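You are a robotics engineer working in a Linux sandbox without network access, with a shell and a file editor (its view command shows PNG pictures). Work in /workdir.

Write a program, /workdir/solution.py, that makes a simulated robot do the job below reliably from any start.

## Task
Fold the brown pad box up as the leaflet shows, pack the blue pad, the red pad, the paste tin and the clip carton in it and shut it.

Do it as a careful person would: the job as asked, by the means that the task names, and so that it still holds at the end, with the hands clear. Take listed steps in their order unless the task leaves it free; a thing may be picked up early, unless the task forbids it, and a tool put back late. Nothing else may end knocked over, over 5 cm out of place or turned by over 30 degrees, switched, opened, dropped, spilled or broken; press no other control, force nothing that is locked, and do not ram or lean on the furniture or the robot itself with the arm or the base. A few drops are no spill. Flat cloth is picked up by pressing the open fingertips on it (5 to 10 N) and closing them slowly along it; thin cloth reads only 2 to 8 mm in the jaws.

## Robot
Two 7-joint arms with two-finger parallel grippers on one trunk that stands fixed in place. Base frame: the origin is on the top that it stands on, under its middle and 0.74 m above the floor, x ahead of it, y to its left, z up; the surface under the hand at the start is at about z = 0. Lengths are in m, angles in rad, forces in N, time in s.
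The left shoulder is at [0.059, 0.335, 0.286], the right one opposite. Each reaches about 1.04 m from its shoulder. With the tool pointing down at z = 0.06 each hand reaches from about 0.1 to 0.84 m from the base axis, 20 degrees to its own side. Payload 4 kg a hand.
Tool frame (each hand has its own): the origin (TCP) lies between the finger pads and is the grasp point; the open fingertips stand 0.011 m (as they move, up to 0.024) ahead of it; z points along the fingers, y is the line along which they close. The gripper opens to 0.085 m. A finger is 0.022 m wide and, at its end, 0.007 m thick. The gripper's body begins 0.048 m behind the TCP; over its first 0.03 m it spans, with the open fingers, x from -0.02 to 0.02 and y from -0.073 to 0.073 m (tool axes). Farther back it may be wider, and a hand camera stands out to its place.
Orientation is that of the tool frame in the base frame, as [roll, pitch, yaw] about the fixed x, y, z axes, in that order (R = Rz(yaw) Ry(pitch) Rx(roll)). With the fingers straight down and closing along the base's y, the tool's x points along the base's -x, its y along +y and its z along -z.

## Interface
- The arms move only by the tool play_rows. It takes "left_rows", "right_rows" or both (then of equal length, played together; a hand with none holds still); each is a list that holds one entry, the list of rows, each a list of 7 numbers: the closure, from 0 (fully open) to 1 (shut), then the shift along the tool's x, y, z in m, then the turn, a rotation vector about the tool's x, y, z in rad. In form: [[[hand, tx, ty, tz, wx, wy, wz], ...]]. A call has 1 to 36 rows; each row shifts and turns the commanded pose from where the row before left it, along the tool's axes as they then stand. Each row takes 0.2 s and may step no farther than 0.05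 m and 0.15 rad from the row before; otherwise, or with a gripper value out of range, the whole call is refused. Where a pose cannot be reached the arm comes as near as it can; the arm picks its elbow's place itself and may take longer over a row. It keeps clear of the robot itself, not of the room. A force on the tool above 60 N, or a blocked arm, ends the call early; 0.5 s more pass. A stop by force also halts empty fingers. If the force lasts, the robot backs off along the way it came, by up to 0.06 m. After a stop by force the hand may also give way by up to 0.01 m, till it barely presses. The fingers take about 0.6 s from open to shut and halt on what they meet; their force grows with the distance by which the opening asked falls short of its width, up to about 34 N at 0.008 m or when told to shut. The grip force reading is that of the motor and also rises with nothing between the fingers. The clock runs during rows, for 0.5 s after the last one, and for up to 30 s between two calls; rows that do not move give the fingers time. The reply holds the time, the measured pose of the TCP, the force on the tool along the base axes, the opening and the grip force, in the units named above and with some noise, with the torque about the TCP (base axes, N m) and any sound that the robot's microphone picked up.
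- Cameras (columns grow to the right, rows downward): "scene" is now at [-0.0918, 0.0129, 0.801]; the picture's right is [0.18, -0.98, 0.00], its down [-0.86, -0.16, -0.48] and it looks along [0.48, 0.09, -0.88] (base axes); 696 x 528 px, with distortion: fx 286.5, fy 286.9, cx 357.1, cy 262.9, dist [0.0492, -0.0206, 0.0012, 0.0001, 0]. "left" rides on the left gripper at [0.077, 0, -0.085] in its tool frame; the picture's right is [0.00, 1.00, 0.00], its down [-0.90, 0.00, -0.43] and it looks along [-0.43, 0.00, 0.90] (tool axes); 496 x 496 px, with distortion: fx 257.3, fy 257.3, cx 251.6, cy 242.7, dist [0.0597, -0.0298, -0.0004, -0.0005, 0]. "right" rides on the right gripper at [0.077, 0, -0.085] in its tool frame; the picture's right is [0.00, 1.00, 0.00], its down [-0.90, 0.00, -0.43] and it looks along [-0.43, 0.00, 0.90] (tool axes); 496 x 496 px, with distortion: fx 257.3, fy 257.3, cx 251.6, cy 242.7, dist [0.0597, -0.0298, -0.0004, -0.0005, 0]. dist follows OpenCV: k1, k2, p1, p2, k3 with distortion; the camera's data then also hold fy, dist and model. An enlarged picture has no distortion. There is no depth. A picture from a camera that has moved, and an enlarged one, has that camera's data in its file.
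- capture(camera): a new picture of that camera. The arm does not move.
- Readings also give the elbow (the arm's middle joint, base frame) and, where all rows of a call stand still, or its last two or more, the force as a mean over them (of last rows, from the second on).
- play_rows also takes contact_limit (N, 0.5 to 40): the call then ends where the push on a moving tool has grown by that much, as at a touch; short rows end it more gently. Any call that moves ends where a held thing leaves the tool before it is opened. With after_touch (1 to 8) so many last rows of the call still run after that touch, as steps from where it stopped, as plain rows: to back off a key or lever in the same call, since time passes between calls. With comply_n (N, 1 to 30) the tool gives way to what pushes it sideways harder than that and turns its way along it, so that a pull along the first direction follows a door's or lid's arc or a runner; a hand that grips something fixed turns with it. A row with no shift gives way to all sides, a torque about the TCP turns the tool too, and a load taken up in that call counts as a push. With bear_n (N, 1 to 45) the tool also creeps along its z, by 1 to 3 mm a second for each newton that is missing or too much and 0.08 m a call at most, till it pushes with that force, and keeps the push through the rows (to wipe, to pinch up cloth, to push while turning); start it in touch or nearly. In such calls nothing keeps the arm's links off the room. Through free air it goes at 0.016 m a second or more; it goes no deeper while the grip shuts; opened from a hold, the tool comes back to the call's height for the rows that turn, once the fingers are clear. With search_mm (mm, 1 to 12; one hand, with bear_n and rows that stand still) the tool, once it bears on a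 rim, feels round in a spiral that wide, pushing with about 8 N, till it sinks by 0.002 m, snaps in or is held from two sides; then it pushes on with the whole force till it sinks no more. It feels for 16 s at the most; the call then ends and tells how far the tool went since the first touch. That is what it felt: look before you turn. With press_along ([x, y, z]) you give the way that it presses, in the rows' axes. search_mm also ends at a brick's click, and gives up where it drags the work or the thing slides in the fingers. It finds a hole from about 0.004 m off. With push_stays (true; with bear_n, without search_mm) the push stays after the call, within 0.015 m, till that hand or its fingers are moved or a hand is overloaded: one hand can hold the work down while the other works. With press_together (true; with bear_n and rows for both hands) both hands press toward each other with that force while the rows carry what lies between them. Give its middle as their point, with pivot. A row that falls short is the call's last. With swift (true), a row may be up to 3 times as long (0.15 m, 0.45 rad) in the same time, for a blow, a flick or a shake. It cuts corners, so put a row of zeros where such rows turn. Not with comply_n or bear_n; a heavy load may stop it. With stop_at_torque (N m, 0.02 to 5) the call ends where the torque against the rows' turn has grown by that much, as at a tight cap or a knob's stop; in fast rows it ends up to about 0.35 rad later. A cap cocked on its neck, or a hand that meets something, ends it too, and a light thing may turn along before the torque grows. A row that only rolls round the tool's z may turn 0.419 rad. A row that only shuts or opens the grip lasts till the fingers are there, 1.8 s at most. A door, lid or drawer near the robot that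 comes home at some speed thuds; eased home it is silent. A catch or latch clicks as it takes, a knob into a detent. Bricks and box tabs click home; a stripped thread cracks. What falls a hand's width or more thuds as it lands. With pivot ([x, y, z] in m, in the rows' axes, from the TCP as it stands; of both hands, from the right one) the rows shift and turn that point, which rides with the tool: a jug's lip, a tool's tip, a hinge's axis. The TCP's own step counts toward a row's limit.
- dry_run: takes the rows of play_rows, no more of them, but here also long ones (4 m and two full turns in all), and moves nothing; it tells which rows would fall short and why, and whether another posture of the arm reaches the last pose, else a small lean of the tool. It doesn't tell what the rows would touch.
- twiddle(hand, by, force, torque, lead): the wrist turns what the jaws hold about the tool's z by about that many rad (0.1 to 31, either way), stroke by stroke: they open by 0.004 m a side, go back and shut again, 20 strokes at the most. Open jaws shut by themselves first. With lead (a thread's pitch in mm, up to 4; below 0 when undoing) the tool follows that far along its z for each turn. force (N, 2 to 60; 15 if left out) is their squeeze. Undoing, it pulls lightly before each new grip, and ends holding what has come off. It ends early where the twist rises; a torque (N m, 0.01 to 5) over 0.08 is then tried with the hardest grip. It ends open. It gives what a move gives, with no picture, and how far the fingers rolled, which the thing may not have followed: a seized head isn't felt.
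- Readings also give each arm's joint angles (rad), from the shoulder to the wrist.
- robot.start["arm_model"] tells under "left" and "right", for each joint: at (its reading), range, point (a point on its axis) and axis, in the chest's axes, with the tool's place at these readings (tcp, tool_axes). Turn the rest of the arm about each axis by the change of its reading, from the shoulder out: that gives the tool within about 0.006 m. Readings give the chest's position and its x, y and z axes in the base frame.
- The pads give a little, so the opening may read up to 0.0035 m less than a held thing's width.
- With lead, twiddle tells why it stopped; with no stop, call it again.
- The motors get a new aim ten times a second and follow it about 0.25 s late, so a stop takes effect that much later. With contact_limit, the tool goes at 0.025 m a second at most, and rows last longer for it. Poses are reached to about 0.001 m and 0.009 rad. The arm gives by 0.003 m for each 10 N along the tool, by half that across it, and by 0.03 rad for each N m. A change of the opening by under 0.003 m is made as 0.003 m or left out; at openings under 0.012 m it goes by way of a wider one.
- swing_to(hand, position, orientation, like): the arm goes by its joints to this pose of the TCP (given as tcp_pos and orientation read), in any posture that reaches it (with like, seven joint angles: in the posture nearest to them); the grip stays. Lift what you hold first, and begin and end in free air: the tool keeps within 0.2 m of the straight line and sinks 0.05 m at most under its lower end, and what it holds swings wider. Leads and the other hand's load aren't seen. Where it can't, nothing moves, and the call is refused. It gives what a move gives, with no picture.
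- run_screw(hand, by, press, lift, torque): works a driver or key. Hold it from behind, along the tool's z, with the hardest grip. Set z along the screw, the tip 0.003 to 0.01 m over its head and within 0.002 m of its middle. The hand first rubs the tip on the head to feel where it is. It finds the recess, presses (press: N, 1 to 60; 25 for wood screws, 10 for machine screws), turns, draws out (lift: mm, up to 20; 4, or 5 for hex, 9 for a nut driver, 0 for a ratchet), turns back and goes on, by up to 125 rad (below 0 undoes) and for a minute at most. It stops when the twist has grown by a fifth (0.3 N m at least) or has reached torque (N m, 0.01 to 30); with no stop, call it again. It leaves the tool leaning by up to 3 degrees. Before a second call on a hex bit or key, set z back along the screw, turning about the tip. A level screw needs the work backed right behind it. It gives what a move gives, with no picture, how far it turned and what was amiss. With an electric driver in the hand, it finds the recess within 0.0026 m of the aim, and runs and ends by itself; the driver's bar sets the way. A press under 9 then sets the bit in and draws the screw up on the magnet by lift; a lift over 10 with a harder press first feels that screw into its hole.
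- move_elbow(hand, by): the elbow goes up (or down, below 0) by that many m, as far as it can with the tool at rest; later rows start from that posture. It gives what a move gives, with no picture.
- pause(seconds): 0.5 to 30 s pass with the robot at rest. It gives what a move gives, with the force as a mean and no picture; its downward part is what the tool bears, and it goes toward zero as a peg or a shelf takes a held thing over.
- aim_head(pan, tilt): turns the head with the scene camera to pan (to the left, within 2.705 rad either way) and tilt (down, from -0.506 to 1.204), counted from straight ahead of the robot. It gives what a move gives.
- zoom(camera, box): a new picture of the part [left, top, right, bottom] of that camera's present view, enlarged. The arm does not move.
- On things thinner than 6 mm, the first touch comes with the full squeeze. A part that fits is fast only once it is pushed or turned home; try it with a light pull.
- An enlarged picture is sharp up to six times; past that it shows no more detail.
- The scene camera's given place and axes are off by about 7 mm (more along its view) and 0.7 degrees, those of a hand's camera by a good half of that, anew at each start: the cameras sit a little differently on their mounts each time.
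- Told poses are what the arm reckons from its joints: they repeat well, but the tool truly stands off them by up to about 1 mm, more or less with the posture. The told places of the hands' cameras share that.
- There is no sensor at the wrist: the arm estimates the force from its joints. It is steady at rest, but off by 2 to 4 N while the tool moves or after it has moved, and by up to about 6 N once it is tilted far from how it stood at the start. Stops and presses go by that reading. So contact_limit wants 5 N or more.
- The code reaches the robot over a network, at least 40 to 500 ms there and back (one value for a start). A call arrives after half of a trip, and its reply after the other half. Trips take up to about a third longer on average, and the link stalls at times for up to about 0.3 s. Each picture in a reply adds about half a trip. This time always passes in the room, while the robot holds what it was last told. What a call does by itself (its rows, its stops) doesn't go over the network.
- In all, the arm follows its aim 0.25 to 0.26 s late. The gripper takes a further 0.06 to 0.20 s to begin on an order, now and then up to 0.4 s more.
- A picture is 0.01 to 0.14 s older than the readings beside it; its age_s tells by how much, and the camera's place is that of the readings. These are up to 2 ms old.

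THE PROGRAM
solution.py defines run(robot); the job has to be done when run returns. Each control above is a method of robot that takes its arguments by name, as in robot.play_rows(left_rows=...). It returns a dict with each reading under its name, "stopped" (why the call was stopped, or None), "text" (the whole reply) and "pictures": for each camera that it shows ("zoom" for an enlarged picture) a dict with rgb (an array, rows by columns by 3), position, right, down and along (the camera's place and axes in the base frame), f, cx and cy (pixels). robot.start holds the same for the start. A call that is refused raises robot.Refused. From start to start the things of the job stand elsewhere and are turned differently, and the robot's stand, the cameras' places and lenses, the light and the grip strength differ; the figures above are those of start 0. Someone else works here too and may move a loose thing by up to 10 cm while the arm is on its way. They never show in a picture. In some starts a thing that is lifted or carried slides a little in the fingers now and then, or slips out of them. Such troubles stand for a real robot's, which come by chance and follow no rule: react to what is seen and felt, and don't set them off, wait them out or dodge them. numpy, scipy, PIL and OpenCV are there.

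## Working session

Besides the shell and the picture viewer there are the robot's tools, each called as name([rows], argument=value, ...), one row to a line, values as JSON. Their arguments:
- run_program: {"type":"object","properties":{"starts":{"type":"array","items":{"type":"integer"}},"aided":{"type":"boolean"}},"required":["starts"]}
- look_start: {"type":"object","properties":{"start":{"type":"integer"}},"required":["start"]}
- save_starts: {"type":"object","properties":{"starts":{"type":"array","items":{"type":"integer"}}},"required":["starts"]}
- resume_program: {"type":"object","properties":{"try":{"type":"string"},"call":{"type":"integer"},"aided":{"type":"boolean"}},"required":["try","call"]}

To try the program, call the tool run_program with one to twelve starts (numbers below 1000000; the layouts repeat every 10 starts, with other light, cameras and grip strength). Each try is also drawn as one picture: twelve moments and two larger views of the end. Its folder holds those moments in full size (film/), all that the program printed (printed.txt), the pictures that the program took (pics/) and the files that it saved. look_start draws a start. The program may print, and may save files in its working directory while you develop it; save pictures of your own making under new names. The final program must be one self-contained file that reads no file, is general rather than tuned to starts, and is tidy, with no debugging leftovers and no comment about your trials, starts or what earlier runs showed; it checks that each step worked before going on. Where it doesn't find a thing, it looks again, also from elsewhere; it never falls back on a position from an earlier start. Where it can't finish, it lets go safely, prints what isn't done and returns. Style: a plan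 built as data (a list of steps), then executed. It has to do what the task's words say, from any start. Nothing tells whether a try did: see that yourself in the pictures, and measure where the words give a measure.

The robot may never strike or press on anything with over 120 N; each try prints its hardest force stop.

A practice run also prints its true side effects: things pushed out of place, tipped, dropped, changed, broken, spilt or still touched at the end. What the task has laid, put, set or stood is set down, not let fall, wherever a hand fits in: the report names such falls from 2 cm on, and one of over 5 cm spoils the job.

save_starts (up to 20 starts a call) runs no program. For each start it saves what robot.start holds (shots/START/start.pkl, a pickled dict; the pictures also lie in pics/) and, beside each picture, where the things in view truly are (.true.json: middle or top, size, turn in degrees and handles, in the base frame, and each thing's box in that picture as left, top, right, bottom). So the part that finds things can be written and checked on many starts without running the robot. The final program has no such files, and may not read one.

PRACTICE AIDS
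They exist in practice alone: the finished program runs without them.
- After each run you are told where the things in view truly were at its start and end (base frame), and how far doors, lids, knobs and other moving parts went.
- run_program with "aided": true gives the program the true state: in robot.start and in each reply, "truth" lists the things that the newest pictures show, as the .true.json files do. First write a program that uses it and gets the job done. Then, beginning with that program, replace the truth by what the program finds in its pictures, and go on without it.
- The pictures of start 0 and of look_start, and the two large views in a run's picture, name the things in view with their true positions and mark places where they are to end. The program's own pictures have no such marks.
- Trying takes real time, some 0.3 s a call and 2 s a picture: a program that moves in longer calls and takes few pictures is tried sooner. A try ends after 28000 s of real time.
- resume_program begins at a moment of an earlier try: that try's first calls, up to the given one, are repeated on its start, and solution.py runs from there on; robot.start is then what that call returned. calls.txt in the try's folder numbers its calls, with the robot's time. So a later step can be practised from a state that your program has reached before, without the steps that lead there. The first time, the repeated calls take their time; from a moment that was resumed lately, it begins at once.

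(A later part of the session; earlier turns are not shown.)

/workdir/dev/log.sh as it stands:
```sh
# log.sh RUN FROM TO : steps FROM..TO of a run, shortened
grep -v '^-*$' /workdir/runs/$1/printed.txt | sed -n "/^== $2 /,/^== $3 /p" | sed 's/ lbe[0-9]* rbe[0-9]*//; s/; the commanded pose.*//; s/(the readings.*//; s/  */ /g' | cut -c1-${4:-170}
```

run_program(starts=[20,21,22,25,29,27], aided=true)

```text
start 20: the program ran to its end; ended at 971 s after 632 calls; force stops 0; side effects: none; picture: runs/056_start20/film.png
truly, at the start (base frame, m): brown pad box middle [0.308, -0.007, 0.002], turned 77.0 degrees; blue pad middle [0.428, 0.268, 0.021], turned 95.0 degrees; brown pad box inside top [0.307, -0.006, 0.003], turned 77.0 degrees; red pad middle [0.351, 0.264, 0.021], turned 90.0 degrees; paste tin middle [0.272, 0.261, 0.023], turned 101.0 degrees; clip carton middle [0.197, 0.257, 0.023], turned 97.0 degrees; brown pad box front wall middle [0.392, -0.026, 0.002], turned to -0.0 degrees (shut 90.0, open 0.0); brown pad box wall top middle [0.416, -0.032, 0.002], turned to -0.0 degrees (shut 90.0, open 0.0); brown pad box inner wall middle [0.44, -0.038, 0.002], turned to -0.0 degrees (shut 90.0, open 0.0); brown pad box right front ear middle [0.426, 0.11, 0.002], turned to -0.0 degrees (shut 90.0, open 0.0); brown pad box right side middle [0.341, 0.13, 0.002], turned to 0.0 degrees (shut 90.0, open 0.0); brown pad box left front ear middle [0.362, -0.163, 0.002], turned to -0.0 degrees (shut 90.0, open 0.0); brown pad box back wall middle [0.225, 0.013, 0.002], turned to -0.0 degrees (shut 90.0, open 0.0); brown pad box left side middle [0.276, -0.143, 0.002], turned to 0.0 degrees (shut 90.0, open 0.0); brown pad box right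 back ear middle [0.258, 0.15, 0.002], turned to 0.0 degrees (shut 90.0, open 0.0); brown pad box left back ear middle [0.193, -0.124, 0.002], turned to 0.0 degrees (shut 90.0, open 0.0)
truly, at the end (base frame, m): brown pad box middle [0.393, -0.201, 0.002], turned 48.0 degrees; brown pad box inside top [0.392, -0.2, 0.003], turned 48.0 degrees; brown pad box left front ear middle [0.377, -0.31, 0.023], turned to 89.5 degrees (shut 90.0, open 0.0); brown pad box wall top middle [0.439, -0.242, 0.045], turned to 80.9 degrees (shut 90.0, open 0.0); brown pad box left lid wing middle [0.314, -0.283, 0.032], turned to 94.1 degrees (shut 90.0, open 0.0); brown pad box left side middle [0.313, -0.29, 0.023], turned to 89.4 degrees (shut 90.0, open 0.0); pad kit board middle [0.312, 0.262, 0.006], turned 93.0 degrees; brown pad box lid flap middle [0.432, -0.236, 0.034], turned to 88.8 degrees (shut 90.0, open 0.0); brown pad box front wall middle [0.441, -0.244, 0.023], turned to 89.4 degrees (shut 90.0, open 0.0); brown pad box inner wall middle [0.436, -0.239, 0.025], turned to 98.1 degrees (shut 90.0, open 0.0); brown pad box lid middle [0.388, -0.196, 0.048], turned to 89.8 degrees (shut 90.0, open 0.0); brown pad box right back ear middle [0.412, -0.09, 0.023], turned to 89.2 degrees (shut 90.0, open 0.0); brown pad box left back ear middle [0.284, -0.231, 0.023], turned to 89.3 degrees (shut 90.0, open 0.0); brown pad box right lid wing middle [0.466, -0.115, 0.032], turned to 95.0 degrees (shut 90.0, open 0.0); beige shorts middle [0.222, -0.629, 0.036], its own corners (two of the hem, then the upper outer ends) [[0.272, -0.641, 0.001], [0.267, -0.524, 0.001], [0.156, -0.511, 0.004], [0.134, -0.66, 0.002]], the middle of its top edge [0.202, -0.553, 0.001], 17%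 lying open; brown pad box right side middle [0.473, -0.112, 0.023], turned to 88.6 degrees (shut 90.0, open 0.0)
truly, parts that move: brown pad box front wall turns from 90 (shut) to 0 (open) degrees: -0 at the start, -0.1 to 93.9 on the way, 89.4 at the end; brown pad box wall top turns from 90 (shut) to 0 (open) degrees: -0 at the start, -0.1 to 121.6 on the way, 80.9 at the end; brown pad box inner wall turns from 90 (shut) to 0 (open) degrees: -0 at the start, -3.8 to 108.5 on the way, 98.1 at the end; brown pad box right front ear turns from 90 (shut) to 0 (open) degrees: -0 at the start, -68.9 to 155 on the way, 89.5 at the end; brown pad box right side turns from 90 (shut) to 0 (open) degrees: 0 at the start, 0 to 158.7 on the way, 88.6 at the end; brown pad box left front ear turns from 90 (shut) to 0 (open) degrees: -0 at the start, -60.2 to 148.2 on the way, 89.5 at the end; brown pad box back wall turns from 90 (shut) to 0 (open) degrees: -0 at the start, -0.2 to 90.6 on the way, 86.7 at the end; brown pad box left side turns from 90 (shut) to 0 (open) degrees: 0 at the start, 0 to 156.8 on the way, 89.4 at the end
92 -0.200 -42 #617 940s
  work1695 B87 L90 T89 | lag [3 0 5] F [5 0 6] w0 | 0.393 -0.201 -42 #619 944s
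  work1696 B87 L90 T89 | lag [0 0 0] F [1 2 0] w0 | 0.393 -0.201 -42 #620 945s
   SEE 0.72 err [ 0.8  0.  -0.1] moved 0.003 | [87, 91, 46, 62, 76] 293 | [87, 92, 63, 109, 96] 313 #625
  REST    B87 L90 T89 | lag [0 0 1] F [2 3 0] w0 | 0.393 -0.201 -42 #625 947s
  END     F89 R81 I98 B87 L90 T89 lS89 rS89 lfe90 rfe90 lbe89 rbe89 lW95 rW94 | lag [0 0 0] F [1 2 0] w0 | 0.393 -0.201 -42 #632 970s
--------------------------------------------------------------------------------------------------------------------------------------------------------------------------------------------------------------------------------------------------------------------------------------------------------------------------------------------------------------------------------------------------------------------------------------------------------------------------------------------------------------------------------------------------------------------------------------------------------------------------------------------------------------------------------------------------------------------------------------------------------------------------------------------------------------------------------------------------------------------------------------------------------------------------------------------------------------------------------------------------------------------------------------------------------------------------------------------------------------------------------------------------------------------------------------------------------------------------------------------------------------------------------------------------------------------------------------------------------------------------------------------------------------------------------------------------------------------------------------------------------------------------------------------------------------------------------------------------------------------------------------------------------------------------------------------------------------------------------------------------------------------------------------------------------------------------------------------------------------------------------------------------------------------------------------------------------------------------------------------------------------------------------------------------------------------------------

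start 21: the program ran to its end; ended at 988 s after 676 calls; force stops 0; side effects: none; picture: runs/056_start21/film.png
truly, at the start (base frame, m): brown pad box middle [0.333, -0.024, 0.002], turned 72.0 degrees; blue pad middle [0.421, 0.281, 0.021], turned 91.0 degrees; brown pad box inside top [0.332, -0.023, 0.003], turned 72.0 degrees; red pad middle [0.344, 0.281, 0.021], turned 86.0 degrees; paste tin middle [0.265, 0.282, 0.023], turned 97.0 degrees; clip carton middle [0.19, 0.283, 0.023], turned 93.0 degrees; brown pad box front wall middle [0.415, -0.05, 0.002], turned to -0.0 degrees (shut 90.0, open 0.0); brown pad box right side middle [0.376, 0.11, 0.002], turned to 0.0 degrees (shut 90.0, open 0.0); brown pad box wall top middle [0.439, -0.058, 0.002], turned to -0.0 degrees (shut 90.0, open 0.0); brown pad box right front ear middle [0.46, 0.083, 0.002], turned to -0.0 degrees (shut 90.0, open 0.0); brown pad box inner wall middle [0.462, -0.065, 0.002], turned to -0.0 degrees (shut 90.0, open 0.0); brown pad box back wall middle [0.252, 0.002, 0.002], turned to -0.0 degrees (shut 90.0, open 0.0); brown pad box right back ear middle [0.295, 0.136, 0.002], turned to 0.0 degrees (shut 90.0, open 0.0); brown pad box left side middle [0.291, -0.158, 0.002], turned to 0.0 degrees (shut 90.0, open 0.0); brown pad box lid middle [0.175, 0.027, 0.002], turned to -0.0 degrees (shut 90.0, open 0.0); brown pad box right lid wing middle [0.212, 0.152, 0.002], turned to 0.0 degrees (shut 90.0, open 0.0)
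truly, at the end (base frame, m): brown pad box middle [0.375, -0.198, 0.002], turned 46.0 degrees; brown pad box left front ear middle [0.354, -0.307, 0.024], turned to 89.5 degrees (shut 90.0, open 0.0); brown pad box wall top middle [0.418, -0.241, 0.045], turned to 81.3 degrees (shut 90.0, open 0.0); brown pad box right back ear middle [0.398, -0.087, 0.023], turned to 89.3 degrees (shut 90.0, open 0.0); brown pad box lid flap middle [0.412, -0.235, 0.033], turned to 88.5 degrees (shut 90.0, open 0.0); brown pad box left lid wing middle [0.293, -0.276, 0.032], turned to 93.6 degrees (shut 90.0, open 0.0); brown pad box front wall middle [0.421, -0.243, 0.023], turned to 89.4 degrees (shut 90.0, open 0.0); brown pad box inner wall middle [0.416, -0.238, 0.025], turned to 97.7 degrees (shut 90.0, open 0.0); brown pad box left side middle [0.291, -0.283, 0.023], turned to 88.7 degrees (shut 90.0, open 0.0); brown pad box back wall middle [0.328, -0.152, 0.023], turned to 86.8 degrees (shut 90.0, open 0.0); brown pad box right lid wing middle [0.451, -0.114, 0.032], turned to 94.5 degrees (shut 90.0, open 0.0); brown pad box lid middle [0.369, -0.193, 0.048], turned to 90.3 degrees (shut 90.0, open 0.0); brown pad box right side middle [0.458, -0.112, 0.023], turned to 88.7 degrees (shut 90.0, open 0.0); pad kit board middle [0.305, 0.282, 0.006], turned 89.0 degrees; brown pad box left back ear middle [0.265, -0.223, 0.023], turned to 89.2 degrees (shut 90.0, open 0.0); beige shorts middle [0.222, -0.629, 0.036], its own corners (two of the hem, then the upper outer ends) [[0.272, -0.641, 0.001], [0.266, -0.524, 0.001], [0.156, -0.511, 0.004], [0.134, -0.66, 0.002]], the middle of its top edge [0.202, -0.553, 0.001], 17% lying open
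truly, parts that move: brown pad box front wall turns from 90 (shut) to 0 (open) degrees: -0 at the start, -0.1 to 94.2 on the way, 89.4 at the end; brown pad box right side turns from 90 (shut) to 0 (open) degrees: 0 at the start, 0 to 148.6 on the way, 88.7 at the end; brown pad box wall top turns from 90 (shut) to 0 (open) degrees: -0 at the start, -0.1 to 122.8 on the way, 81.3 at the end; brown pad box right front ear turns from 90 (shut) to 0 (open) degrees: -0 at the start, -34.2 to 153.4 on the way, 89.5 at the end; brown pad box inner wall turns from 90 (shut) to 0 (open) degrees: -0 at the start, -7.5 to 108.3 on the way, 97.7 at the end; brown pad box back wall turns from 90 (shut) to 0 (open) degrees: -0 at the start, -0.2 to 90.6 on the way, 86.8 at the end; brown pad box right back ear turns from 90 (shut) to 0 (open) degrees: 0 at the start, -34.1 to 161.2 on the way, 89.3 at the end; brown pad box left side turns from 90 (shut) to 0 (open) degrees: 0 at the start, 0 to 157.1 on the way, 88.7 at the end
696 B87 L90 T88 | lag [0 0 0] F [2 0 1] w0 | 0.375 -0.198 -44 #663 962s
   SEE 0.72 err [-0.5 -0.  -0.3] moved 0.002 | [87, 92, 59, 65, 96] 328 | [86, 93, 54, 57, 97] 331 #668
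   SEE 0.77 err [ 0.5 -0.8 -0. ] moved 0.001 | [15, 0, 46, 107, 76] -108 | [85, 94, 42, 86, 91] 411 #673
  REST    B87 L90 T88 | lag [ 0 -1  0] F [1 0 1] w0 | 0.375 -0.198 -44 #673 978s
  END     F89 R81 I98 B87 L90 T88 lS89 rS89 lfe90 rfe90 lbe89 rbe89 lW94 rW94 | lag [ 0 -1  0] F [1 0 1] w0 | 0.375 -0.198 -44 #676 978s
--------------------------------------------------------------------------------------------------------------------------------------------------------------------------------------------------------------------------------------------------------------------------------------------------------------------------------------------------------------------------------------------------------------------------------------------------------------------------------------------------------------------------------------------------------------------------------------------------------------------------------------------------------------------------------------------------------------------------------------------------------------------------------------------------------------------------------------------------------------------------------------------------------------------------------------------------------------------------------------------------------------------------------------------------------------------------------------------------------------------------------------------------------------------------------------------------------------------------------------------------------------------------------------------------------------------------------------------------------------------------------------------------------------------------------------------------------------------------------------------------------------------------------------------------------------------------------------------------------------------------------------------------------------------------------------------------------------------------------------------------------------------------------------------------------------------------------------------------------------------------------------------------------------------------------------------------------------------------------------------------------------------------------------------------------------------------------

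start 22: the program ran to its end; ended at 1359 s after 812 calls; force stops 1, the hardest at 60 N; side effects: none; picture: runs/056_start22/film.png
truly, at the start (base frame, m): brown pad box middle [0.294, -0.037, 0.002], turned 79.0 degrees; blue pad middle [0.418, 0.28, 0.021], turned 90.0 degrees; brown pad box inside top [0.293, -0.037, 0.003], turned 79.0 degrees; red pad middle [0.341, 0.283, 0.021], turned 85.0 degrees; paste tin middle [0.261, 0.285, 0.023], turned 96.0 degrees; clip carton middle [0.186, 0.288, 0.023], turned 92.0 degrees; brown pad box right front ear middle [0.407, 0.085, 0.002], turned to -0.0 degrees (shut 90.0, open 0.0); brown pad box front wall middle [0.379, -0.053, 0.002], turned to -0.0 degrees (shut 90.0, open 0.0); brown pad box wall top middle [0.403, -0.058, 0.002], turned to -0.0 degrees (shut 90.0, open 0.0); brown pad box right side middle [0.32, 0.101, 0.002], turned to 0.0 degrees (shut 90.0, open 0.0); brown pad box inner wall middle [0.427, -0.062, 0.002], turned to -0.0 degrees (shut 90.0, open 0.0); brown pad box right back ear middle [0.237, 0.117, 0.002], turned to 0.0 degrees (shut 90.0, open 0.0); brown pad box back wall middle [0.21, -0.021, 0.002], turned to -0.0 degrees (shut 90.0, open 0.0); brown pad box left front ear middle [0.355, -0.191, 0.002], turned to -0.0 degrees (shut 90.0, open 0.0); brown pad box left side middle [0.268, -0.175, 0.002], turned to 0.0 degrees (shut 90.0, open 0.0); brown pad box right lid wing middle [0.152, 0.122, 0.002], turned to 0.0 degrees (shut 90.0, open 0.0)
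truly, at the end (base frame, m): brown pad box middle [0.388, -0.191, 0.002], turned 43.0 degrees; brown pad box inside top [0.387, -0.19, 0.003], turned 43.0 degrees; brown pad box wall top middle [0.429, -0.236, 0.045], turned to 82.8 degrees (shut 90.0, open 0.0); brown pad box left front ear middle [0.361, -0.298, 0.023], turned to 89.5 degrees (shut 90.0, open 0.0); brown pad box front wall middle [0.431, -0.238, 0.023], turned to 89.4 degrees (shut 90.0, open 0.0); brown pad box inner wall middle [0.427, -0.233, 0.024], turned to 96.4 degrees (shut 90.0, open 0.0); brown pad box lid flap middle [0.424, -0.23, 0.021], turned to 83.4 degrees (shut 90.0, open 0.0); brown pad box lid middle [0.383, -0.186, 0.041], turned to 95.8 degrees (shut 90.0, open 0.0); brown pad box left lid wing middle [0.301, -0.264, 0.025], turned to 96.4 degrees (shut 90.0, open 0.0); brown pad box left side middle [0.3, -0.272, 0.023], turned to 89.8 degrees (shut 90.0, open 0.0); brown pad box back wall middle [0.344, -0.143, 0.023], turned to 87.3 degrees (shut 90.0, open 0.0); brown pad box left back ear middle [0.277, -0.21, 0.023], turned to 89.3 degrees (shut 90.0, open 0.0); brown pad box right lid wing middle [0.467, -0.111, 0.025], turned to 96.7 degrees (shut 90.0, open 0.0); brown pad box right side middle [0.475, -0.111, 0.023], turned to 91.7 degrees (shut 90.0, open 0.0); pad kit board middle [0.301, 0.284, 0.006], turned 88.0 degrees
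truly, parts that move: brown pad box right front ear turns from 90 (shut) to 0 (open) degrees: -0 at the start, -73.3 to 155 on the way, 89.6 at the end; brown pad box front wall turns from 90 (shut) to 0 (open) degrees: -0 at the start, -0.1 to 92.6 on the way, 89.4 at the end; brown pad box wall top turns from 90 (shut) to 0 (open) degrees: -0 at the start, -0.1 to 126.6 on the way, 82.8 at the end; brown pad box right side turns from 90 (shut) to 0 (open) degrees: 0 at the start, 0 to 159.5 on the way, 91.7 at the end; brown pad box inner wall turns from 90 (shut) to 0 (open) degrees: -0 at the start, -6.7 to 107.8 on the way, 96.4 at the end; brown pad box right back ear turns from 90 (shut) to 0 (open) degrees: 0 at the start, -73.2 to 162 on the way, 89.4 at the end; brown pad box back wall turns from 90 (shut) to 0 (open) degrees: -0 at the start, -0.2 to 90.6 on the way, 87.3 at the end; brown pad box left front ear turns from 90 (shut) to 0 (open) degrees: -0 at the start, -60.2 to 150.2 on the way, 89.5 at the end
1 -2  1] w0 | 0.388 -0.191 -48 #801 1337s
  work1696 B87 L96 T83 | lag [0 0 0] F [ 0 -2 -1] w0 | 0.388 -0.191 -48 #802 1338s
   SEE 0.69 err [-1.6 -1.7  0.5] moved 0.004 | [88, 96, 66, 74, 84] 268 | [87, 96, 64, 66, 83] 265 #807
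  REST    B87 L96 T83 | lag [0 0 0] F [ 0 -1  0] w0 | 0.388 -0.191 -48 #807 1341s
   SEE 0.76 err [-3.2  0.6 -1. ] moved 0.003 #812
  END     F89 R83 I96 B87 L96 T83 lS92 rS90 lfe90 rfe90 lbe89 rbe89 lW97 rW96 | lag [0 0 0] F [ 0 -1  1] w0 | 0.388 -0.191 -47 #812 1357s
--------------------------------------------------------------------------------------------------------------------------------------------------------------------------------------------------------------------------------------------------------------------------------------------------------------------------------------------------------------------------------------------------------------------------------------------------------------------------------------------------------------------------------------------------------------------------------------------------------------------------------------------------------------------------------------------------------------------------------------------------------------------------------------------------------------------------------------------------------------------------------------------------------------------------------------------------------------------------------------------------------------------------------------------------------------------------------------------------------------------------------------------------------------------------------------------------------------------------------------------------------------------------------------------------------------------------------------------------------------------------------------------------------------------------------------------------------------------------------------------------------------------------------------------------------------------------------------------------------------------------------------------------------------------------------------------------------------------------------------------------------------------------------------------------------------------------------------------------------------------------------------------------------------------------------------------------------------------------------------------------------------------------------------------------------------------------------

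start 25: the program ran to its end; ended at 2185 s after 1202 calls; force stops 0; side effects: none; picture: runs/056_start25/film.png
truly, at the start (base frame, m): brown pad box middle [0.047, -0.164, 0.002], turned 45.0 degrees; blue pad middle [0.316, -0.062, 0.021], turned 41.0 degrees; brown pad box inside top [0.046, -0.163, 0.003], turned 45.0 degrees; red pad middle [0.268, -0.002, 0.021], turned 36.0 degrees; paste tin middle [0.218, 0.059, 0.023], turned 47.0 degrees; clip carton middle [0.171, 0.118, 0.023], turned 43.0 degrees; pad kit board middle [0.243, 0.028, 0.006], turned 39.0 degrees; brown pad box right front ear middle [0.209, -0.127, 0.002], turned to -0.0 degrees (shut 90.0, open 0.0); brown pad box right side middle [0.147, -0.065, 0.002], turned to 0.0 degrees (shut 90.0, open 0.0)
truly, at the end (base frame, m): brown pad box middle [-0.12, -0.199, 0.002], turned 87.0 degrees; blue pad middle [-0.151, -0.257, 0.012], turned 87.0 degrees; brown pad box inside top [-0.121, -0.199, 0.003], turned 87.0 degrees; red pad middle [-0.147, -0.146, 0.012], turned 88.0 degrees; paste tin middle [-0.095, -0.145, 0.014], turned 45.0 degrees; clip carton middle [-0.094, -0.238, 0.014], turned 87.0 degrees; brown pad box wall top middle [-0.059, -0.202, 0.045], turned to 81.1 degrees (shut 90.0, open 0.0); brown pad box inner wall middle [-0.063, -0.201, 0.025], turned to 97.9 degrees (shut 90.0, open 0.0); brown pad box front wall middle [-0.055, -0.202, 0.023], turned to 89.4 degrees (shut 90.0, open 0.0); brown pad box back wall middle [-0.205, -0.195, 0.008], turned to 16.5 degrees (shut 90.0, open 0.0); brown pad box right front ear middle [-0.055, -0.11, 0.023], turned to 89.5 degrees (shut 90.0, open 0.0); brown pad box left front ear middle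 [-0.063, -0.294, 0.023], turned to 89.5 degrees (shut 90.0, open 0.0); brown pad box left back ear middle [-0.188, -0.291, 0.023], turned to 82.2 degrees (shut 90.0, open 0.0); brown pad box right back ear middle [-0.178, -0.101, 0.023], turned to 85.3 degrees (shut 90.0, open 0.0); brown pad box lid middle [-0.282, -0.192, 0.028], turned to -2.1 degrees (shut 90.0, open 0.0); brown pad box left side middle [-0.125, -0.318, 0.023], turned to 89.1 degrees (shut 90.0, open 0.0)
truly, parts that move: brown pad box right front ear turns from 90 (shut) to 0 (open) degrees: -0 at the start, -77.4 to 144.1 on the way, 89.5 at the end; brown pad box right side turns from 90 (shut) to 0 (open) degrees: 0 at the start, 0 to 160.7 on the way, 89.6 at the end; brown pad box wall top turns from 90 (shut) to 0 (open) degrees: -0 at the start, -0 to 121.1 on the way, 81.1 at the end; brown pad box front wall turns from 90 (shut) to 0 (open) degrees: -0 at the start, -0.1 to 92.1 on the way, 89.4 at the end; brown pad box inner wall turns from 90 (shut) to 0 (open) degrees: -0 at the start, -2 to 109.3 on the way, 97.9 at the end; brown pad box right back ear turns from 90 (shut) to 0 (open) degrees: 0 at the start, -77.4 to 167 on the way, 85.3 at the end; brown pad box back wall turns from 90 (shut) to 0 (open) degrees: -0 at the start, -0.2 to 61 on the way, 16.5 at the end; brown pad box right lid wing turns from 90 (shut) to 0 (open) degrees: 0 at the start, -0.1 to 172 on the way, 96.6 at the end
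0, 47, 88, 102] 372 | [93, 88, 67, 84, 110] 320 #1202
  REST    B16 L-2 T42 | lag [0 0 0] F [1 0 0] w0 | -0.120 -0.199 -3 #1202 2183s
   AGAIN
Traceback (most recent call last):
  File "solution.py", line 2539, in do
    (self.fold if isinstance(step, Stroke) else self.pack)(step)
    ~~~~~~~~~~~~~~~~~~~~~~~~~~~~~~~~~~~~~~~~~~~~~~~~~~~~~~^^^^^^
  File "solution.py", line 2481, in fold
    raise Failed("the card does not stay as it should")
<run_path>.Failed: the card does not stay as it should
-----------------------------------------------------------------------------------------------------------------------------------------------------------------------------------------------------------------------------------------------------------------------------------------------------------------------------------------------------------------------------------------------------------------------------------------------------------------------------------------------------------------------------------------------------------------------------------------------------------------------------------------------------------------------------------------------------------------------------------------------------------------------------------------------------------------------------------------------------------------------------------------------------------------------------------------------------------------------------------------------------------------------------------------------------------------------------------------------------------------------------------------------------------------------------------------------------------------------------------------------------------------------------------------------------------------------------------------------------------------------------------------------------------------------------------------------------------------------------------------------------------------------------------------------------------------------------------------------------------------------------------------------------------------------------------------------------------------------------------------------------------------------------------------------------------------------------------------------------------------------------------------------------------------------------------------------------------------------------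---------------------------------------------------------------------------------------------------

start 29: the program ran to its end; ended at 1017 s after 704 calls; force stops 0; side effects: none; picture: runs/056_start29/film.png
truly, at the start (base frame, m): brown pad box middle [0.305, -0.03, 0.002], turned 75.0 degrees; blue pad middle [0.431, 0.266, 0.021], turned 99.0 degrees; brown pad box inside top [0.304, -0.029, 0.003], turned 75.0 degrees; red pad middle [0.354, 0.258, 0.021], turned 94.0 degrees; paste tin middle [0.275, 0.248, 0.023], turned 105.0 degrees; clip carton middle [0.201, 0.24, 0.023], turned 101.0 degrees; brown pad box front wall middle [0.388, -0.052, 0.002], turned to -0.0 degrees (shut 90.0, open 0.0); brown pad box right front ear middle [0.426, 0.084, 0.002], turned to -0.0 degrees (shut 90.0, open 0.0); brown pad box wall top middle [0.412, -0.058, 0.002], turned to -0.0 degrees (shut 90.0, open 0.0); brown pad box right side middle [0.341, 0.106, 0.002], turned to 0.0 degrees (shut 90.0, open 0.0); brown pad box inner wall middle [0.436, -0.064, 0.002], turned to -0.0 degrees (shut 90.0, open 0.0); brown pad box back wall middle [0.222, -0.008, 0.002], turned to -0.0 degrees (shut 90.0, open 0.0); brown pad box right back ear middle [0.259, 0.128, 0.002], turned to 0.0 degrees (shut 90.0, open 0.0); pad kit board middle [0.315, 0.253, 0.006], turned 97.0 degrees; brown pad box left front ear middle [0.355, -0.188, 0.002], turned to -0.0 degrees (shut 90.0, open 0.0); brown pad box left side middle [0.27, -0.166, 0.002], turned to 0.0 degrees (shut 90.0, open 0.0)
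truly, at the end (base frame, m): brown pad box middle [0.375, -0.199, 0.002], turned 45.0 degrees; brown pad box inside top [0.373, -0.198, 0.003], turned 45.0 degrees; brown pad box wall top middle [0.418, -0.242, 0.045], turned to 81.7 degrees (shut 90.0, open 0.0); brown pad box lid flap middle [0.412, -0.236, 0.03], turned to 87.3 degrees (shut 90.0, open 0.0); brown pad box left front ear middle [0.353, -0.307, 0.024], turned to 89.5 degrees (shut 90.0, open 0.0); brown pad box front wall middle [0.42, -0.244, 0.023], turned to 89.4 degrees (shut 90.0, open 0.0); brown pad box inner wall middle [0.415, -0.239, 0.025], turned to 97.2 degrees (shut 90.0, open 0.0); brown pad box lid middle [0.369, -0.194, 0.046], turned to 91.9 degrees (shut 90.0, open 0.0); brown pad box left lid wing middle [0.292, -0.277, 0.03], turned to 94.1 degrees (shut 90.0, open 0.0); brown pad box left side middle [0.291, -0.284, 0.023], turned to 88.9 degrees (shut 90.0, open 0.0); brown pad box left back ear middle [0.264, -0.224, 0.023], turned to 89.3 degrees (shut 90.0, open 0.0); brown pad box back wall middle [0.328, -0.153, 0.023], turned to 86.9 degrees (shut 90.0, open 0.0); brown pad box right lid wing middle [0.451, -0.115, 0.03], turned to 94.9 degrees (shut 90.0, open 0.0); brown pad box right side middle [0.458, -0.114, 0.023], turned to 89.1 degrees (shut 90.0, open 0.0); pad kit board middle [0.315, 0.253, 0.006], turned 97.0 degrees
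truly, parts that move: brown pad box front wall turns from 90 (shut) to 0 (open) degrees: -0 at the start, -0.1 to 92.3 on the way, 89.4 at the end; brown pad box right front ear turns from 90 (shut) to 0 (open) degrees: -0 at the start, -66.2 to 153 on the way, 89.5 at the end; brown pad box wall top turns from 90 (shut) to 0 (open) degrees: -0 at the start, -0.1 to 125.6 on the way, 81.7 at the end; brown pad box right side turns from 90 (shut) to 0 (open) degrees: 0 at the start, 0 to 158 on the way, 89.1 at the end; brown pad box inner wall turns from 90 (shut) to 0 (open) degrees: -0 at the start, -5.1 to 108.8 on the way, 97.2 at the end; brown pad box back wall turns from 90 (shut) to 0 (open) degrees: -0 at the start, -0.2 to 90.6 on the way, 86.9 at the end; brown pad box right back ear turns from 90 (shut) to 0 (open) degrees: 0 at the start, -66.2 to 161.9 on the way, 89.3 at the end; brown pad box left front ear turns from 90 (shut) to 0 (open) degrees: -0 at the start, -59.6 to 146.9 on the way, 89.5 at the end
 1 -1  4] w0 | 0.375 -0.199 -44 #693 999s
  work1696 B87 L92 T87 | lag [0 0 1] F [ 0  0 -3] w0 | 0.375 -0.199 -44 #694 1000s
   SEE 0.75 err [-0.8  0.3 -0.7] moved 0.008 | [89, 90, 58, 87, 95] 356 | [88, 92, 62, 63, 96] 364 #699
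  REST    B87 L92 T87 | lag [0 0 0] F [ 1  0 -2] w0 | 0.375 -0.199 -44 #699 1002s
   SEE 0.75 err [-2.  -0.1  0.3] moved 0.002 #704
  END     F89 R82 I97 B87 L92 T87 lS90 rS89 lfe90 rfe90 lbe89 rbe89 lW95 rW94 | lag [0 0 0] F [ 1 -2  0] w0 | 0.375 -0.199 -45 #704 1017s
--------------------------------------------------------------------------------------------------------------------------------------------------------------------------------------------------------------------------------------------------------------------------------------------------------------------------------------------------------------------------------------------------------------------------------------------------------------------------------------------------------------------------------------------------------------------------------------------------------------------------------------------------------------------------------------------------------------------------------------------------------------------------------------------------------------------------------------------------------------------------------------------------------------------------------------------------------------------------------------------------------------------------------------------------------------------------------------------------------------------------------------------------------------------------------------------------------------------------------------------------------------------------------------------------------------------------------------------------------------------------------------------------------------------------------------------------------------------------------------------------------------------------------------------------------------------------------------------------------------------------------------------------------------------------------------------------------------------------------------------------------------------------------------------------------------------------------------------------------------------------------------------------------------------------------------------------------------------------------------------------------------------------------------------------------------------------------

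start 27: the program ran to its end; ended at 1610 s after 902 calls; force stops 0; side effects: none; picture: runs/056_start27/film.png
truly, at the start (base frame, m): brown pad box middle [0.021, -0.182, 0.002], turned 43.0 degrees; blue pad middle [0.354, -0.043, 0.021], turned 50.0 degrees; brown pad box inside top [0.02, -0.181, 0.003], turned 43.0 degrees; red pad middle [0.297, 0.009, 0.021], turned 45.0 degrees; paste tin middle [0.238, 0.062, 0.023], turned 56.0 degrees; clip carton middle [0.183, 0.113, 0.023], turned 52.0 degrees; pad kit board middle [0.268, 0.035, 0.006], turned 48.0 degrees; brown pad box right front ear middle [0.184, -0.151, 0.002], turned to -0.0 degrees (shut 90.0, open 0.0); brown pad box right side middle [0.125, -0.087, 0.002], turned to 0.0 degrees (shut 90.0, open 0.0)
truly, at the end (base frame, m): brown pad box middle [-0.178, -0.224, 0.002], turned 90.0 degrees; brown pad box inside top [-0.179, -0.224, 0.003], turned 90.0 degrees; brown pad box wall top middle [-0.117, -0.223, 0.045], turned to 81.7 degrees (shut 90.0, open 0.0); brown pad box front wall middle [-0.113, -0.223, 0.023], turned to 89.4 degrees (shut 90.0, open 0.0); brown pad box inner wall middle [-0.12, -0.223, 0.025], turned to 97.4 degrees (shut 90.0, open 0.0); brown pad box right front ear middle [-0.117, -0.131, 0.023], turned to 89.5 degrees (shut 90.0, open 0.0); brown pad box lid flap middle [-0.125, -0.224, 0.026], turned to 85.7 degrees (shut 90.0, open 0.0); brown pad box lid middle [-0.185, -0.224, 0.044], turned to 93.7 degrees (shut 90.0, open 0.0); brown pad box right lid wing middle [-0.183, -0.111, 0.028], turned to 95.6 degrees (shut 90.0, open 0.0); brown pad box right side middle [-0.179, -0.105, 0.023], turned to 89.2 degrees (shut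 90.0, open 0.0); brown pad box left lid wing middle [-0.181, -0.337, 0.028], turned to 95.7 degrees (shut 90.0, open 0.0); brown pad box right back ear middle [-0.239, -0.129, 0.023], turned to 89.5 degrees (shut 90.0, open 0.0); brown pad box left side middle [-0.177, -0.343, 0.023], turned to 89.2 degrees (shut 90.0, open 0.0); brown pad box back wall middle [-0.243, -0.224, 0.023], turned to 87.1 degrees (shut 90.0, open 0.0); pad kit board middle [0.268, 0.035, 0.006], turned 48.0 degrees; pad box leaflet middle [-0.29, 0.137, 0.133], turned 42.0 degrees
truly, parts that move: brown pad box right front ear turns from 90 (shut) to 0 (open) degrees: -0 at the start, -48.1 to 148.5 on the way, 89.5 at the end; brown pad box right side turns from 90 (shut) to 0 (open) degrees: 0 at the start, 0 to 152.5 on the way, 89.2 at the end; brown pad box right back ear turns from 90 (shut) to 0 (open) degrees: 0 at the start, -50.5 to 162.3 on the way, 89.5 at the end; brown pad box right lid wing turns from 90 (shut) to 0 (open) degrees: 0 at the start, 0 to 172 on the way, 95.6 at the end; brown pad box front wall turns from 90 (shut) to 0 (open) degrees: -0 at the start, -0.1 to 92.7 on the way, 89.4 at the end; brown pad box wall top turns from 90 (shut) to 0 (open) degrees: -0 at the start, -0 to 123.7 on the way, 81.7 at the end; brown pad box back wall turns from 90 (shut) to 0 (open) degrees: -0 at the start, -0.2 to 90.6 on the way, 87.1 at the end; brown pad box inner wall turns from 90 (shut) to 0 (open) degrees: -0 at the start, -5.1 to 108.7 on the way, 97.4 at the end
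 #888 1582s
  work1695 B87 L93 T86 | lag [1 0 2] F [ 2 -2  5] w0 | -0.178 -0.224 1 #890 1586s
  work1696 B87 L94 T86 | lag [0 0 0] F [-1 -1  0] w0 | -0.178 -0.224 1 #891 1587s
   SEE 0.78 err [ 0.3  0.6 -0.3] moved 0.003 | [90, 92, 64, 92, 62] 437 | [90, 92, 87, 92, 103] 405 #896
  REST    B87 L94 T86 | lag [0 0 1] F [ 1 -1 -1] w0 | -0.178 -0.224 1 #896 1590s
  END     F89 R82 I97 B87 L94 T86 lS89 rS89 lfe90 rfe90 lbe90 rbe90 lW96 rW96 | lag [0 0 0] F [ 0 -3 -1] w0 | -0.178 -0.224 1 #902 1608s
-----------------------------------------------------------------------------------------------------------------------------------------------------------------------------------------------------------------------------------------------------------------------------------------------------------------------------------------------------------------------------------------------------------------------------------------------------------------------------------------------------------------------------------------------------------------------------------------------------------------------------------------------------------------------------------------------------------------------------------------------------------------------------------------------------------------------------------------------------------------------------------------------------------------------------------------------------------------------------------------------------------------------------------------------------------------------------------------------------------------------------------------------------------------------------------------------------------------------------------------------------------------------------------------------------------------------------------------------------------------------------------------------------------------------------------------------------------------------------------------------------------------------------------------------------------------------------------------------------------------------------------------------------------------------------------------------------------------------------------------------------------------------------------------------------------------------------------------------------------------------------------------------------------------------------------------------------------------------------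---------------------------------------------------------------------------------------------------
```

```bash
cd /workdir; cat > dev/sum.sh <<'E'
# sum.sh RUN : troubles of each start
for d in /workdir/runs/$1_start*; do echo "## ${d##*/}"; awk '/^== /{k=$2} /AGAIN|STOP|refused|^  the |no tow|Traceback|Error|^places|   from|>>/{print "[" k "]" substr($0,1,110)}' $d/printed.txt | grep -v "held thing\|contact\|touch\|click" | sed 's/  */ /g' | head -${2:-14}; done
E
sh dev/sum.sh 056; sh dev/log.sh 056_start25 17 18 150 | head -70
```

```text
## 056_start20
[]places 1.8824508191617817 52 301 50s [0. 0. 0.3 0. 0. 0. 0. 0. 0. 0. 0. 0. 0. 0. 0. 0. 0. 0. ]
[] from 0 [ 0.375 -0.2 -45.003]
[1] refused swing_to it found no way there; nothing moved
[1] refused swing_to it found no way there; nothing moved
[1] refused swing_to it found no way there; nothing moved
[1] refused swing_to it found no way there; nothing moved
[1] refused swing_to it found no way there; nothing moved
[1] refused swing_to it found no way there; nothing moved
[13] STOP stopped in row 13 (left hand): the force on the tool changed by as much as was asked; the commanded po
[13] STOP stopped in row 21 (left hand): the force on the tool changed by as much as was asked; the commanded po
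[14] STOP stopped in row 14 (right hand): the force on the tool changed by as much as was asked; the commanded p
[14] STOP stopped in row 21 (right hand): the force on the tool changed by as much as was asked; the commanded p
[15] STOP stopped in row 14 (right hand): the force on the tool changed by as much as was asked; the commanded p
[15] STOP stopped in row 21 (right hand): the force on the tool changed by as much as was asked; the commanded p
## 056_start21
[]places 1.8090847835943122 64 301 36s [0. 0. 0.3 0. 0. 0. 0. 0. 0. 0. 0. 0. 0. 0. 0. 0. 0. 0. ]
[] from 0 [ 0.375 -0.2 -45.003]
[13] STOP stopped in row 13 (left hand): the force on the tool changed by as much as was asked; the commanded po
[13] STOP stopped in row 21 (left hand): the force on the tool changed by as much as was asked; the commanded po
[14] STOP stopped in row 14 (right hand): the force on the tool changed by as much as was asked; the commanded p
[14] STOP stopped in row 21 (right hand): the force on the tool changed by as much as was asked; the commanded p
[15] STOP stopped in row 13 (right hand): the force on the tool changed by as much as was asked; the commanded p
[15] STOP stopped in row 21 (right hand): the force on the tool changed by as much as was asked; the commanded p
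[16] refused swing_to it found no way there; nothing moved
[16] refused swing_to it found no way there; nothing moved
[16] refused swing_to it found no way there; nothing moved
[16] refused swing_to it found no way there; nothing moved
[16] refused swing_to it found no way there; nothing moved
[16] refused swing_to it found no way there; nothing moved
## 056_start22
[]places 1.8989249699944004 68 301 69s [0. 0. 0.3 0. 0. 0. 0. 0. 0. 0. 0. 0. 0. 0. 0. 0. 0. 0. ]
[] from 0 [ 0.375 -0.2 -45.003]
[] STOP stopped in row 17 (right hand): the force on the tool passed its limit at 60 N (the readings are from 
[1] refused swing_to it found no way there; nothing moved
[1] refused swing_to it found no way there; nothing moved
[1] refused swing_to it found no way there; nothing moved
[1] refused swing_to it found no way there; nothing moved
[1] refused swing_to it found no way there; nothing moved
[1] refused swing_to it found no way there; nothing moved
[13] STOP stopped in row 12 (left hand): the force on the tool changed by as much as was asked; the commanded po
[13] STOP stopped in row 21 (left hand): the force on the tool changed by as much as was asked; the commanded po
[14] STOP stopped in row 14 (right hand): the force on the tool changed by as much as was asked; the commanded p
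[14] STOP stopped in row 21 (right hand): the force on the tool changed by as much as was asked; the commanded p
[15] STOP stopped in row 14 (right hand): the force on the tool changed by as much as was asked; the commanded p
## 056_start25
[]places 13.454501587397683 393 117 479s [0. 0. 0. 0. 0. 0. 0. 0.3 0. 0. 0. 0.7 0.7 0. 0. 0. 0. 0.
[] from 0 [ -0.15 -0.2 -45.003]
[] from 3 [ -0.2 -0.275 -90.007]
[] from 11 [ -0.2 -0.25 -45.003]
[] from 13 [-0.175 -0.225 0. ]
[0] >> left hand out of reach, approached as far as the arm can: row 1 (row 1: the arm would meet the other ar
[0] >> left hand out of reach, approached as far as the arm can: row 2 (row 2: the arm would meet the other ar
[0] >> left hand out of reach, approached as far as the arm can: row 1 (row 1: the arm would meet the other ar
[0] >> left hand out of reach, approached as far as the arm can: row 1 (row 1: the arm would meet the other ar
[1] refused swing_to it found no way there; nothing moved
[1] refused swing_to it found no way there; nothing moved
[1] refused swing_to it found no way there; nothing moved
[1] refused swing_to it found no way there; nothing moved
[1] refused swing_to it found no way there; nothing moved
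## 056_start27
[] no tow 6 [-0.2 -0.175 1.309] [-0.275 -0.225 2.356]
[]places 14.019729783826444 231 65 291s [0. 0. 0. 0. 0. 0. 0. 0.3 0. 0. 0. 0. 1.6 0. 0. 0. 0. 0. 
[] from 0 [ -0.2 -0.275 -120.009]
[] from 4 [ -0.2 -0.275 -90.007]
[] from 11 [ -0.15 -0.25 -30.002]
[] from 13 [-0.175 -0.225 0. ]
[] >> left hand out of reach, approached as far as the arm can: row 2 (row 2: the arm would meet the other ar
[] >> left hand out of reach, approached as far as the arm can: row 1 (row 1: the arm would meet the other ar
[] >> left hand out of reach, approached as far as the arm can: row 1 (row 1: the arm would meet the other ar
[3] AGAIN
[3] AGAIN
[12] refused swing_to it found no way there; nothing moved
[12] refused swing_to it found no way there; nothing moved
[12] refused swing_to it found no way there; nothing moved
## 056_start29
[]places 1.8373343096817356 55 301 60s [0. 0. 0.3 0. 0. 0. 0. 0. 0. 0. 0. 0. 0. 0. 0. 0. 0. 0. ]
[] from 0 [ 0.375 -0.2 -45.003]
[1] refused swing_to it found no way there; nothing moved
[1] refused swing_to it found no way there; nothing moved
[1] refused swing_to it found no way there; nothing moved
[1] refused swing_to it found no way there; nothing moved
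[1] refused swing_to it found no way there; nothing moved
[1] refused swing_to it found no way there; nothing moved
[12] AGAIN
[13] STOP stopped in row 13 (left hand): the force on the tool changed by as much as was asked; the commanded po
[14] STOP stopped in row 14 (right hand): the force on the tool changed by as much as was asked; the commanded p
[14] STOP stopped in row 21 (right hand): the force on the tool changed by as much as was asked; the commanded p
[15] STOP stopped in row 14 (right hand): the force on the tool changed by as much as was asked; the commanded p
[15] STOP stopped in row 21 (right hand): the force on the tool changed by as much as was asked; the commanded p
== 17 shut the lid #938
 THING blue r0.15 ['0.71', '0.71', '0.26'] [ 8. -0. 4.] 4 #941
 THING blue r0.03 ['0.74', '0.72', '0.72'] [ 3. -0. -1.] -0 #942
 packed [-0.027 -0.056 0.002] -271
 THING red r0.15 ['0.89', '0.89', '0.72'] [ 4. -1. 4.] 1 #945
 THING red r0.03 ['0.91', '0.91', '0.90'] [ 3. -2. -1.] 1 #946
 packed [-0.028 0.052 0.002] -268
 THING past r0.15 ['0.90', '0.90', '0.39'] [ 1. -2. 4.] -64 #949
 THING past r0.03 ['0.92', '0.90', '0.84'] [ 1. -2. -1.] 49 #950
 packed [0.023 0.054 0.002] -263
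 THING clip r0.15 ['0.91', '0.40', '0.34'] [2. 1. 4.] -0 #953
 THING clip r0.03 ['0.95', '0.34'] [-1. -1. -1.] -0 #954
 packed [ 0.025 -0.035 0.002] -271
 costs ['1.5', '1.7', '1.7']
 right z[ 0.17 0. -0.98] x[-1. 0. -0.2] 0 c0.8 left z[-0.5 -0.22 -0.84] x[ 0. 1. -0.3] 0 c0.8
 SEE 0.73 err [ 2.7 -2.4 0.6] moved 0.002 #963
 sett1673 B22 T44 | lag [ 0 -1 1] F [ 2 -1 1] w0 | -0.155 -0.200 0 #964 1730s
 SEE 0.72 err [ 3.1 -2.6 0.6] moved 0.001 #966
 work1677 B17 T44 | lag [0 0 0] F [ 0 -1 0] w0 | -0.155 -0.200 0 #967 1737s
 work1679 B17 L-2 T44 | lag [0 0 0] F [ 1 -1 1] w0 | -0.155 -0.200 0 #968 1738s
 work1680 B17 L-2 T44 | lag [0 0 0] F [1 0 1] w0 | -0.155 -0.200 0 #969 1741s
 SEE 0.54 err [ 1.1 -2.5 -0.1] moved 0.004 #972
 work1684 B17 L-2 T44 | lag [ 0 -1 0] F [1 0 0] w0 | -0.155 -0.200 0 #973 1747s
 work1686 B17 L-2 T44 | lag [ 0 0 -1] F [2 0 2] w0 | -0.155 -0.200 0 #974 1749s
 work1688 B17 L-2 T44 | lag [0 0 0] F [1 0 1] w0 | -0.155 -0.200 0 #975 1750s
 work1690 B17 L-2 T44 | lag [0 0 0] F [2 1 1] w0 | -0.155 -0.200 0 #976 1752s
 work1690 B17 L-2 T44 | lag [-1 0 0] F [1 0 1] w0 | -0.155 -0.200 0 #977 1753s
 work1690 B17 L-2 T44 | lag [0 0 0] F [2 0 1] w0 | -0.155 -0.200 0 #978 1754s
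 work1690 B17 L-2 T44 | lag [0 0 0] F [1 0 1] w0 | -0.155 -0.200 0 #979 1755s
 work1690 B17 L-2 T44 | lag [1 0 0] F [2 1 2] w0 | -0.155 -0.200 0 #980 1756s
 work1690 B17 L-2 T44 | lag [-2 0 1] F [0 2 3] w0 | -0.155 -0.200 0 #981 1758s
 work1692 B17 L-2 T44 | lag [1 0 0] F [ 1 -1 0] w0 | -0.155 -0.200 -0 #983 1760s
 work1695 B17 L-2 T44 | lag [0 0 0] F [1 0 1] w0 | -0.126 -0.199 -1 #985 1764s
 work1696 B17 L-2 T44 | lag [0 0 0] F [2 1 0] w0 | -0.126 -0.199 -1 #986 1765s
 SEE 0.73 err [ 0.7 -1.3 0.6] moved 0.031 | [14, 0, 47, 97, 107] 389 | [92, 89, 70, 92, 111] 321 #991
 REST B17 L-2 T44 | lag [0 0 0] F [ 2 0 -1] w0 | -0.126 -0.199 -1 #991 1767s
 AGAIN
 costs ['2.0', '2.1', '2.1']
 right z[ 0.17 -0.25 -0.95] x[-1. -0. -0.2] 0 c1.0 left z[-0.5 -0.22 -0.84] x[ 0. 1. -0.3] 0 c0.9
 swing off like by 0.22 [ 2.56 -0.01 -0.23 2.007 0.049 1.087 0.85 ] [ 2.781 -0.021 -0.008 2.017 0.048 1.083 0.852]
 sett1673 B17 L-2 T43 | lag [0 0 0] F [3 1 2] w0 | -0.128 -0.198 -1 #1007 1814s
 work1677 B16 L-2 T43 | lag [0 0 0] F [2 0 1] w0 | -0.128 -0.198 -1 #1010 1820s
 work1679 B16 L-2 T43 | lag [0 0 0] F [3 0 1] w0 | -0.128 -0.198 -1 #1011 1821s
 work1680 B16 L-2 T43 | lag [0 0 0] F [1 1 2] w0 | -0.128 -0.198 -1 #1012 1824s
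 SEE 0.51 err [ 5.2 -2.6 0. ] moved 0.007 #1015
 work1684 B16 L-2 T43 | lag [0 0 0] F [ 4 -1 2] w0 | -0.128 -0.198 -1 #1016 1830s
 work1686 B16 L-2 T43 | lag [0 0 0] F [2 1 1] w0 | -0.128 -0.198 -1 #1017 1832s
 work1688 B16 L-2 T43 | lag [0 0 0] F [0 2 1] w0 | -0.128 -0.198 -1 #1018 1834s
 work1690 B16 L-2 T43 | lag [0 0 0] F [3 0 2] w0 | -0.128 -0.198 -1 #1019 1835s
 work1690 B16 L-2 T43 | lag [0 0 0] F [ 3 -1 2] w0 | -0.128 -0.198 -1 #1020 1836s
 work1690 B16 L-2 T43 | lag [0 0 0] F [ 2 -1 3] w0 | -0.128 -0.198 -1 #1021 1838s
 work1690 B16 L-2 T43 | lag [0 0 0] F [ 2 -1 2] w0 | -0.128 -0.198 -1 #1022 1839s
 work1690 B16 L-2 T43 | lag [-1 0 0] F [2 0 3] w0 | -0.128 -0.198 -1 #1023 1840s
 work1690 B16 L-2 T43 | lag [-1 0 0] F [1 0 4] w0 | -0.128 -0.198 -1 #1024 1841s
 work1692 B16 L-2 T43 | lag [0 0 1] F [1 0 1] w0 | -0.128 -0.198 -1 #1026 1844s
 work1695 B17 L-2 T43 | lag [ 0 0 -1] F [ 1 -1 0] w0 | -0.104 -0.197 -2 #1028 1847s
 work1696 B17 L-2 T43 | lag [0 0 0] F [2 1 0] w0 | -0.104 -0.197 -2 #1029 1849s
 SEE 0.74 err [ 1.2 -1.7 0.6] moved 0.029 | [14, 0, 47, 96, 98] 369 | [92, 88, 70, 93, 98] 339 #1034
 REST B17 L-2 T43 | lag [0 0 0] F [1 1 1] w0 | -0.104 -0.197 -2 #1034 1851s
 AGAIN
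slide [-0.103 -0.199 6.256] -> [-0.15 -0.2 6.283] [('left', (0.03, -0.119, 0.03))] 0.5
 perf1803 B17 L-2 T43 | lag [0 0 0] F [1 0 4] w30 | -0.104 -0.197 -2 #1049 1900s
 perf1805 B17 L-2 T43 | lag [1 0 0] F [4 0 4] w3 | -0.150 -0.200 -1 #1051 1904s
 SEE 0.75 err [ 1. -2.2 1.2] moved 0.003 #1056
 costs ['1.9', '1.9', '2.1']
 right z[ 0.17 0. -0.98] x[-1. 0. -0.2] 0 c0.8 left z[-0.5 -0.22 -0.84] x[ 0. 1. -0.3] 0 c1.1
 sett1673 B17 L-2 T43 | lag [0 0 0] F [2 1 1] w0 | -0.151 -0.200 -1 #1070 1938s
 SEE 0.74 err [ 2. -0.7 0.8] moved 0.003 #1072
 work1677 B16 L-2 T43 | lag [0 0 0] F [1 0 0] w0 | -0.151 -0.200 -1 #1073 1945s
 work1679 B16 L-2 T43 | lag [0 0 0] F [2 0 0] w0 | -0.151 -0.200 -1 #1074 1946s
```

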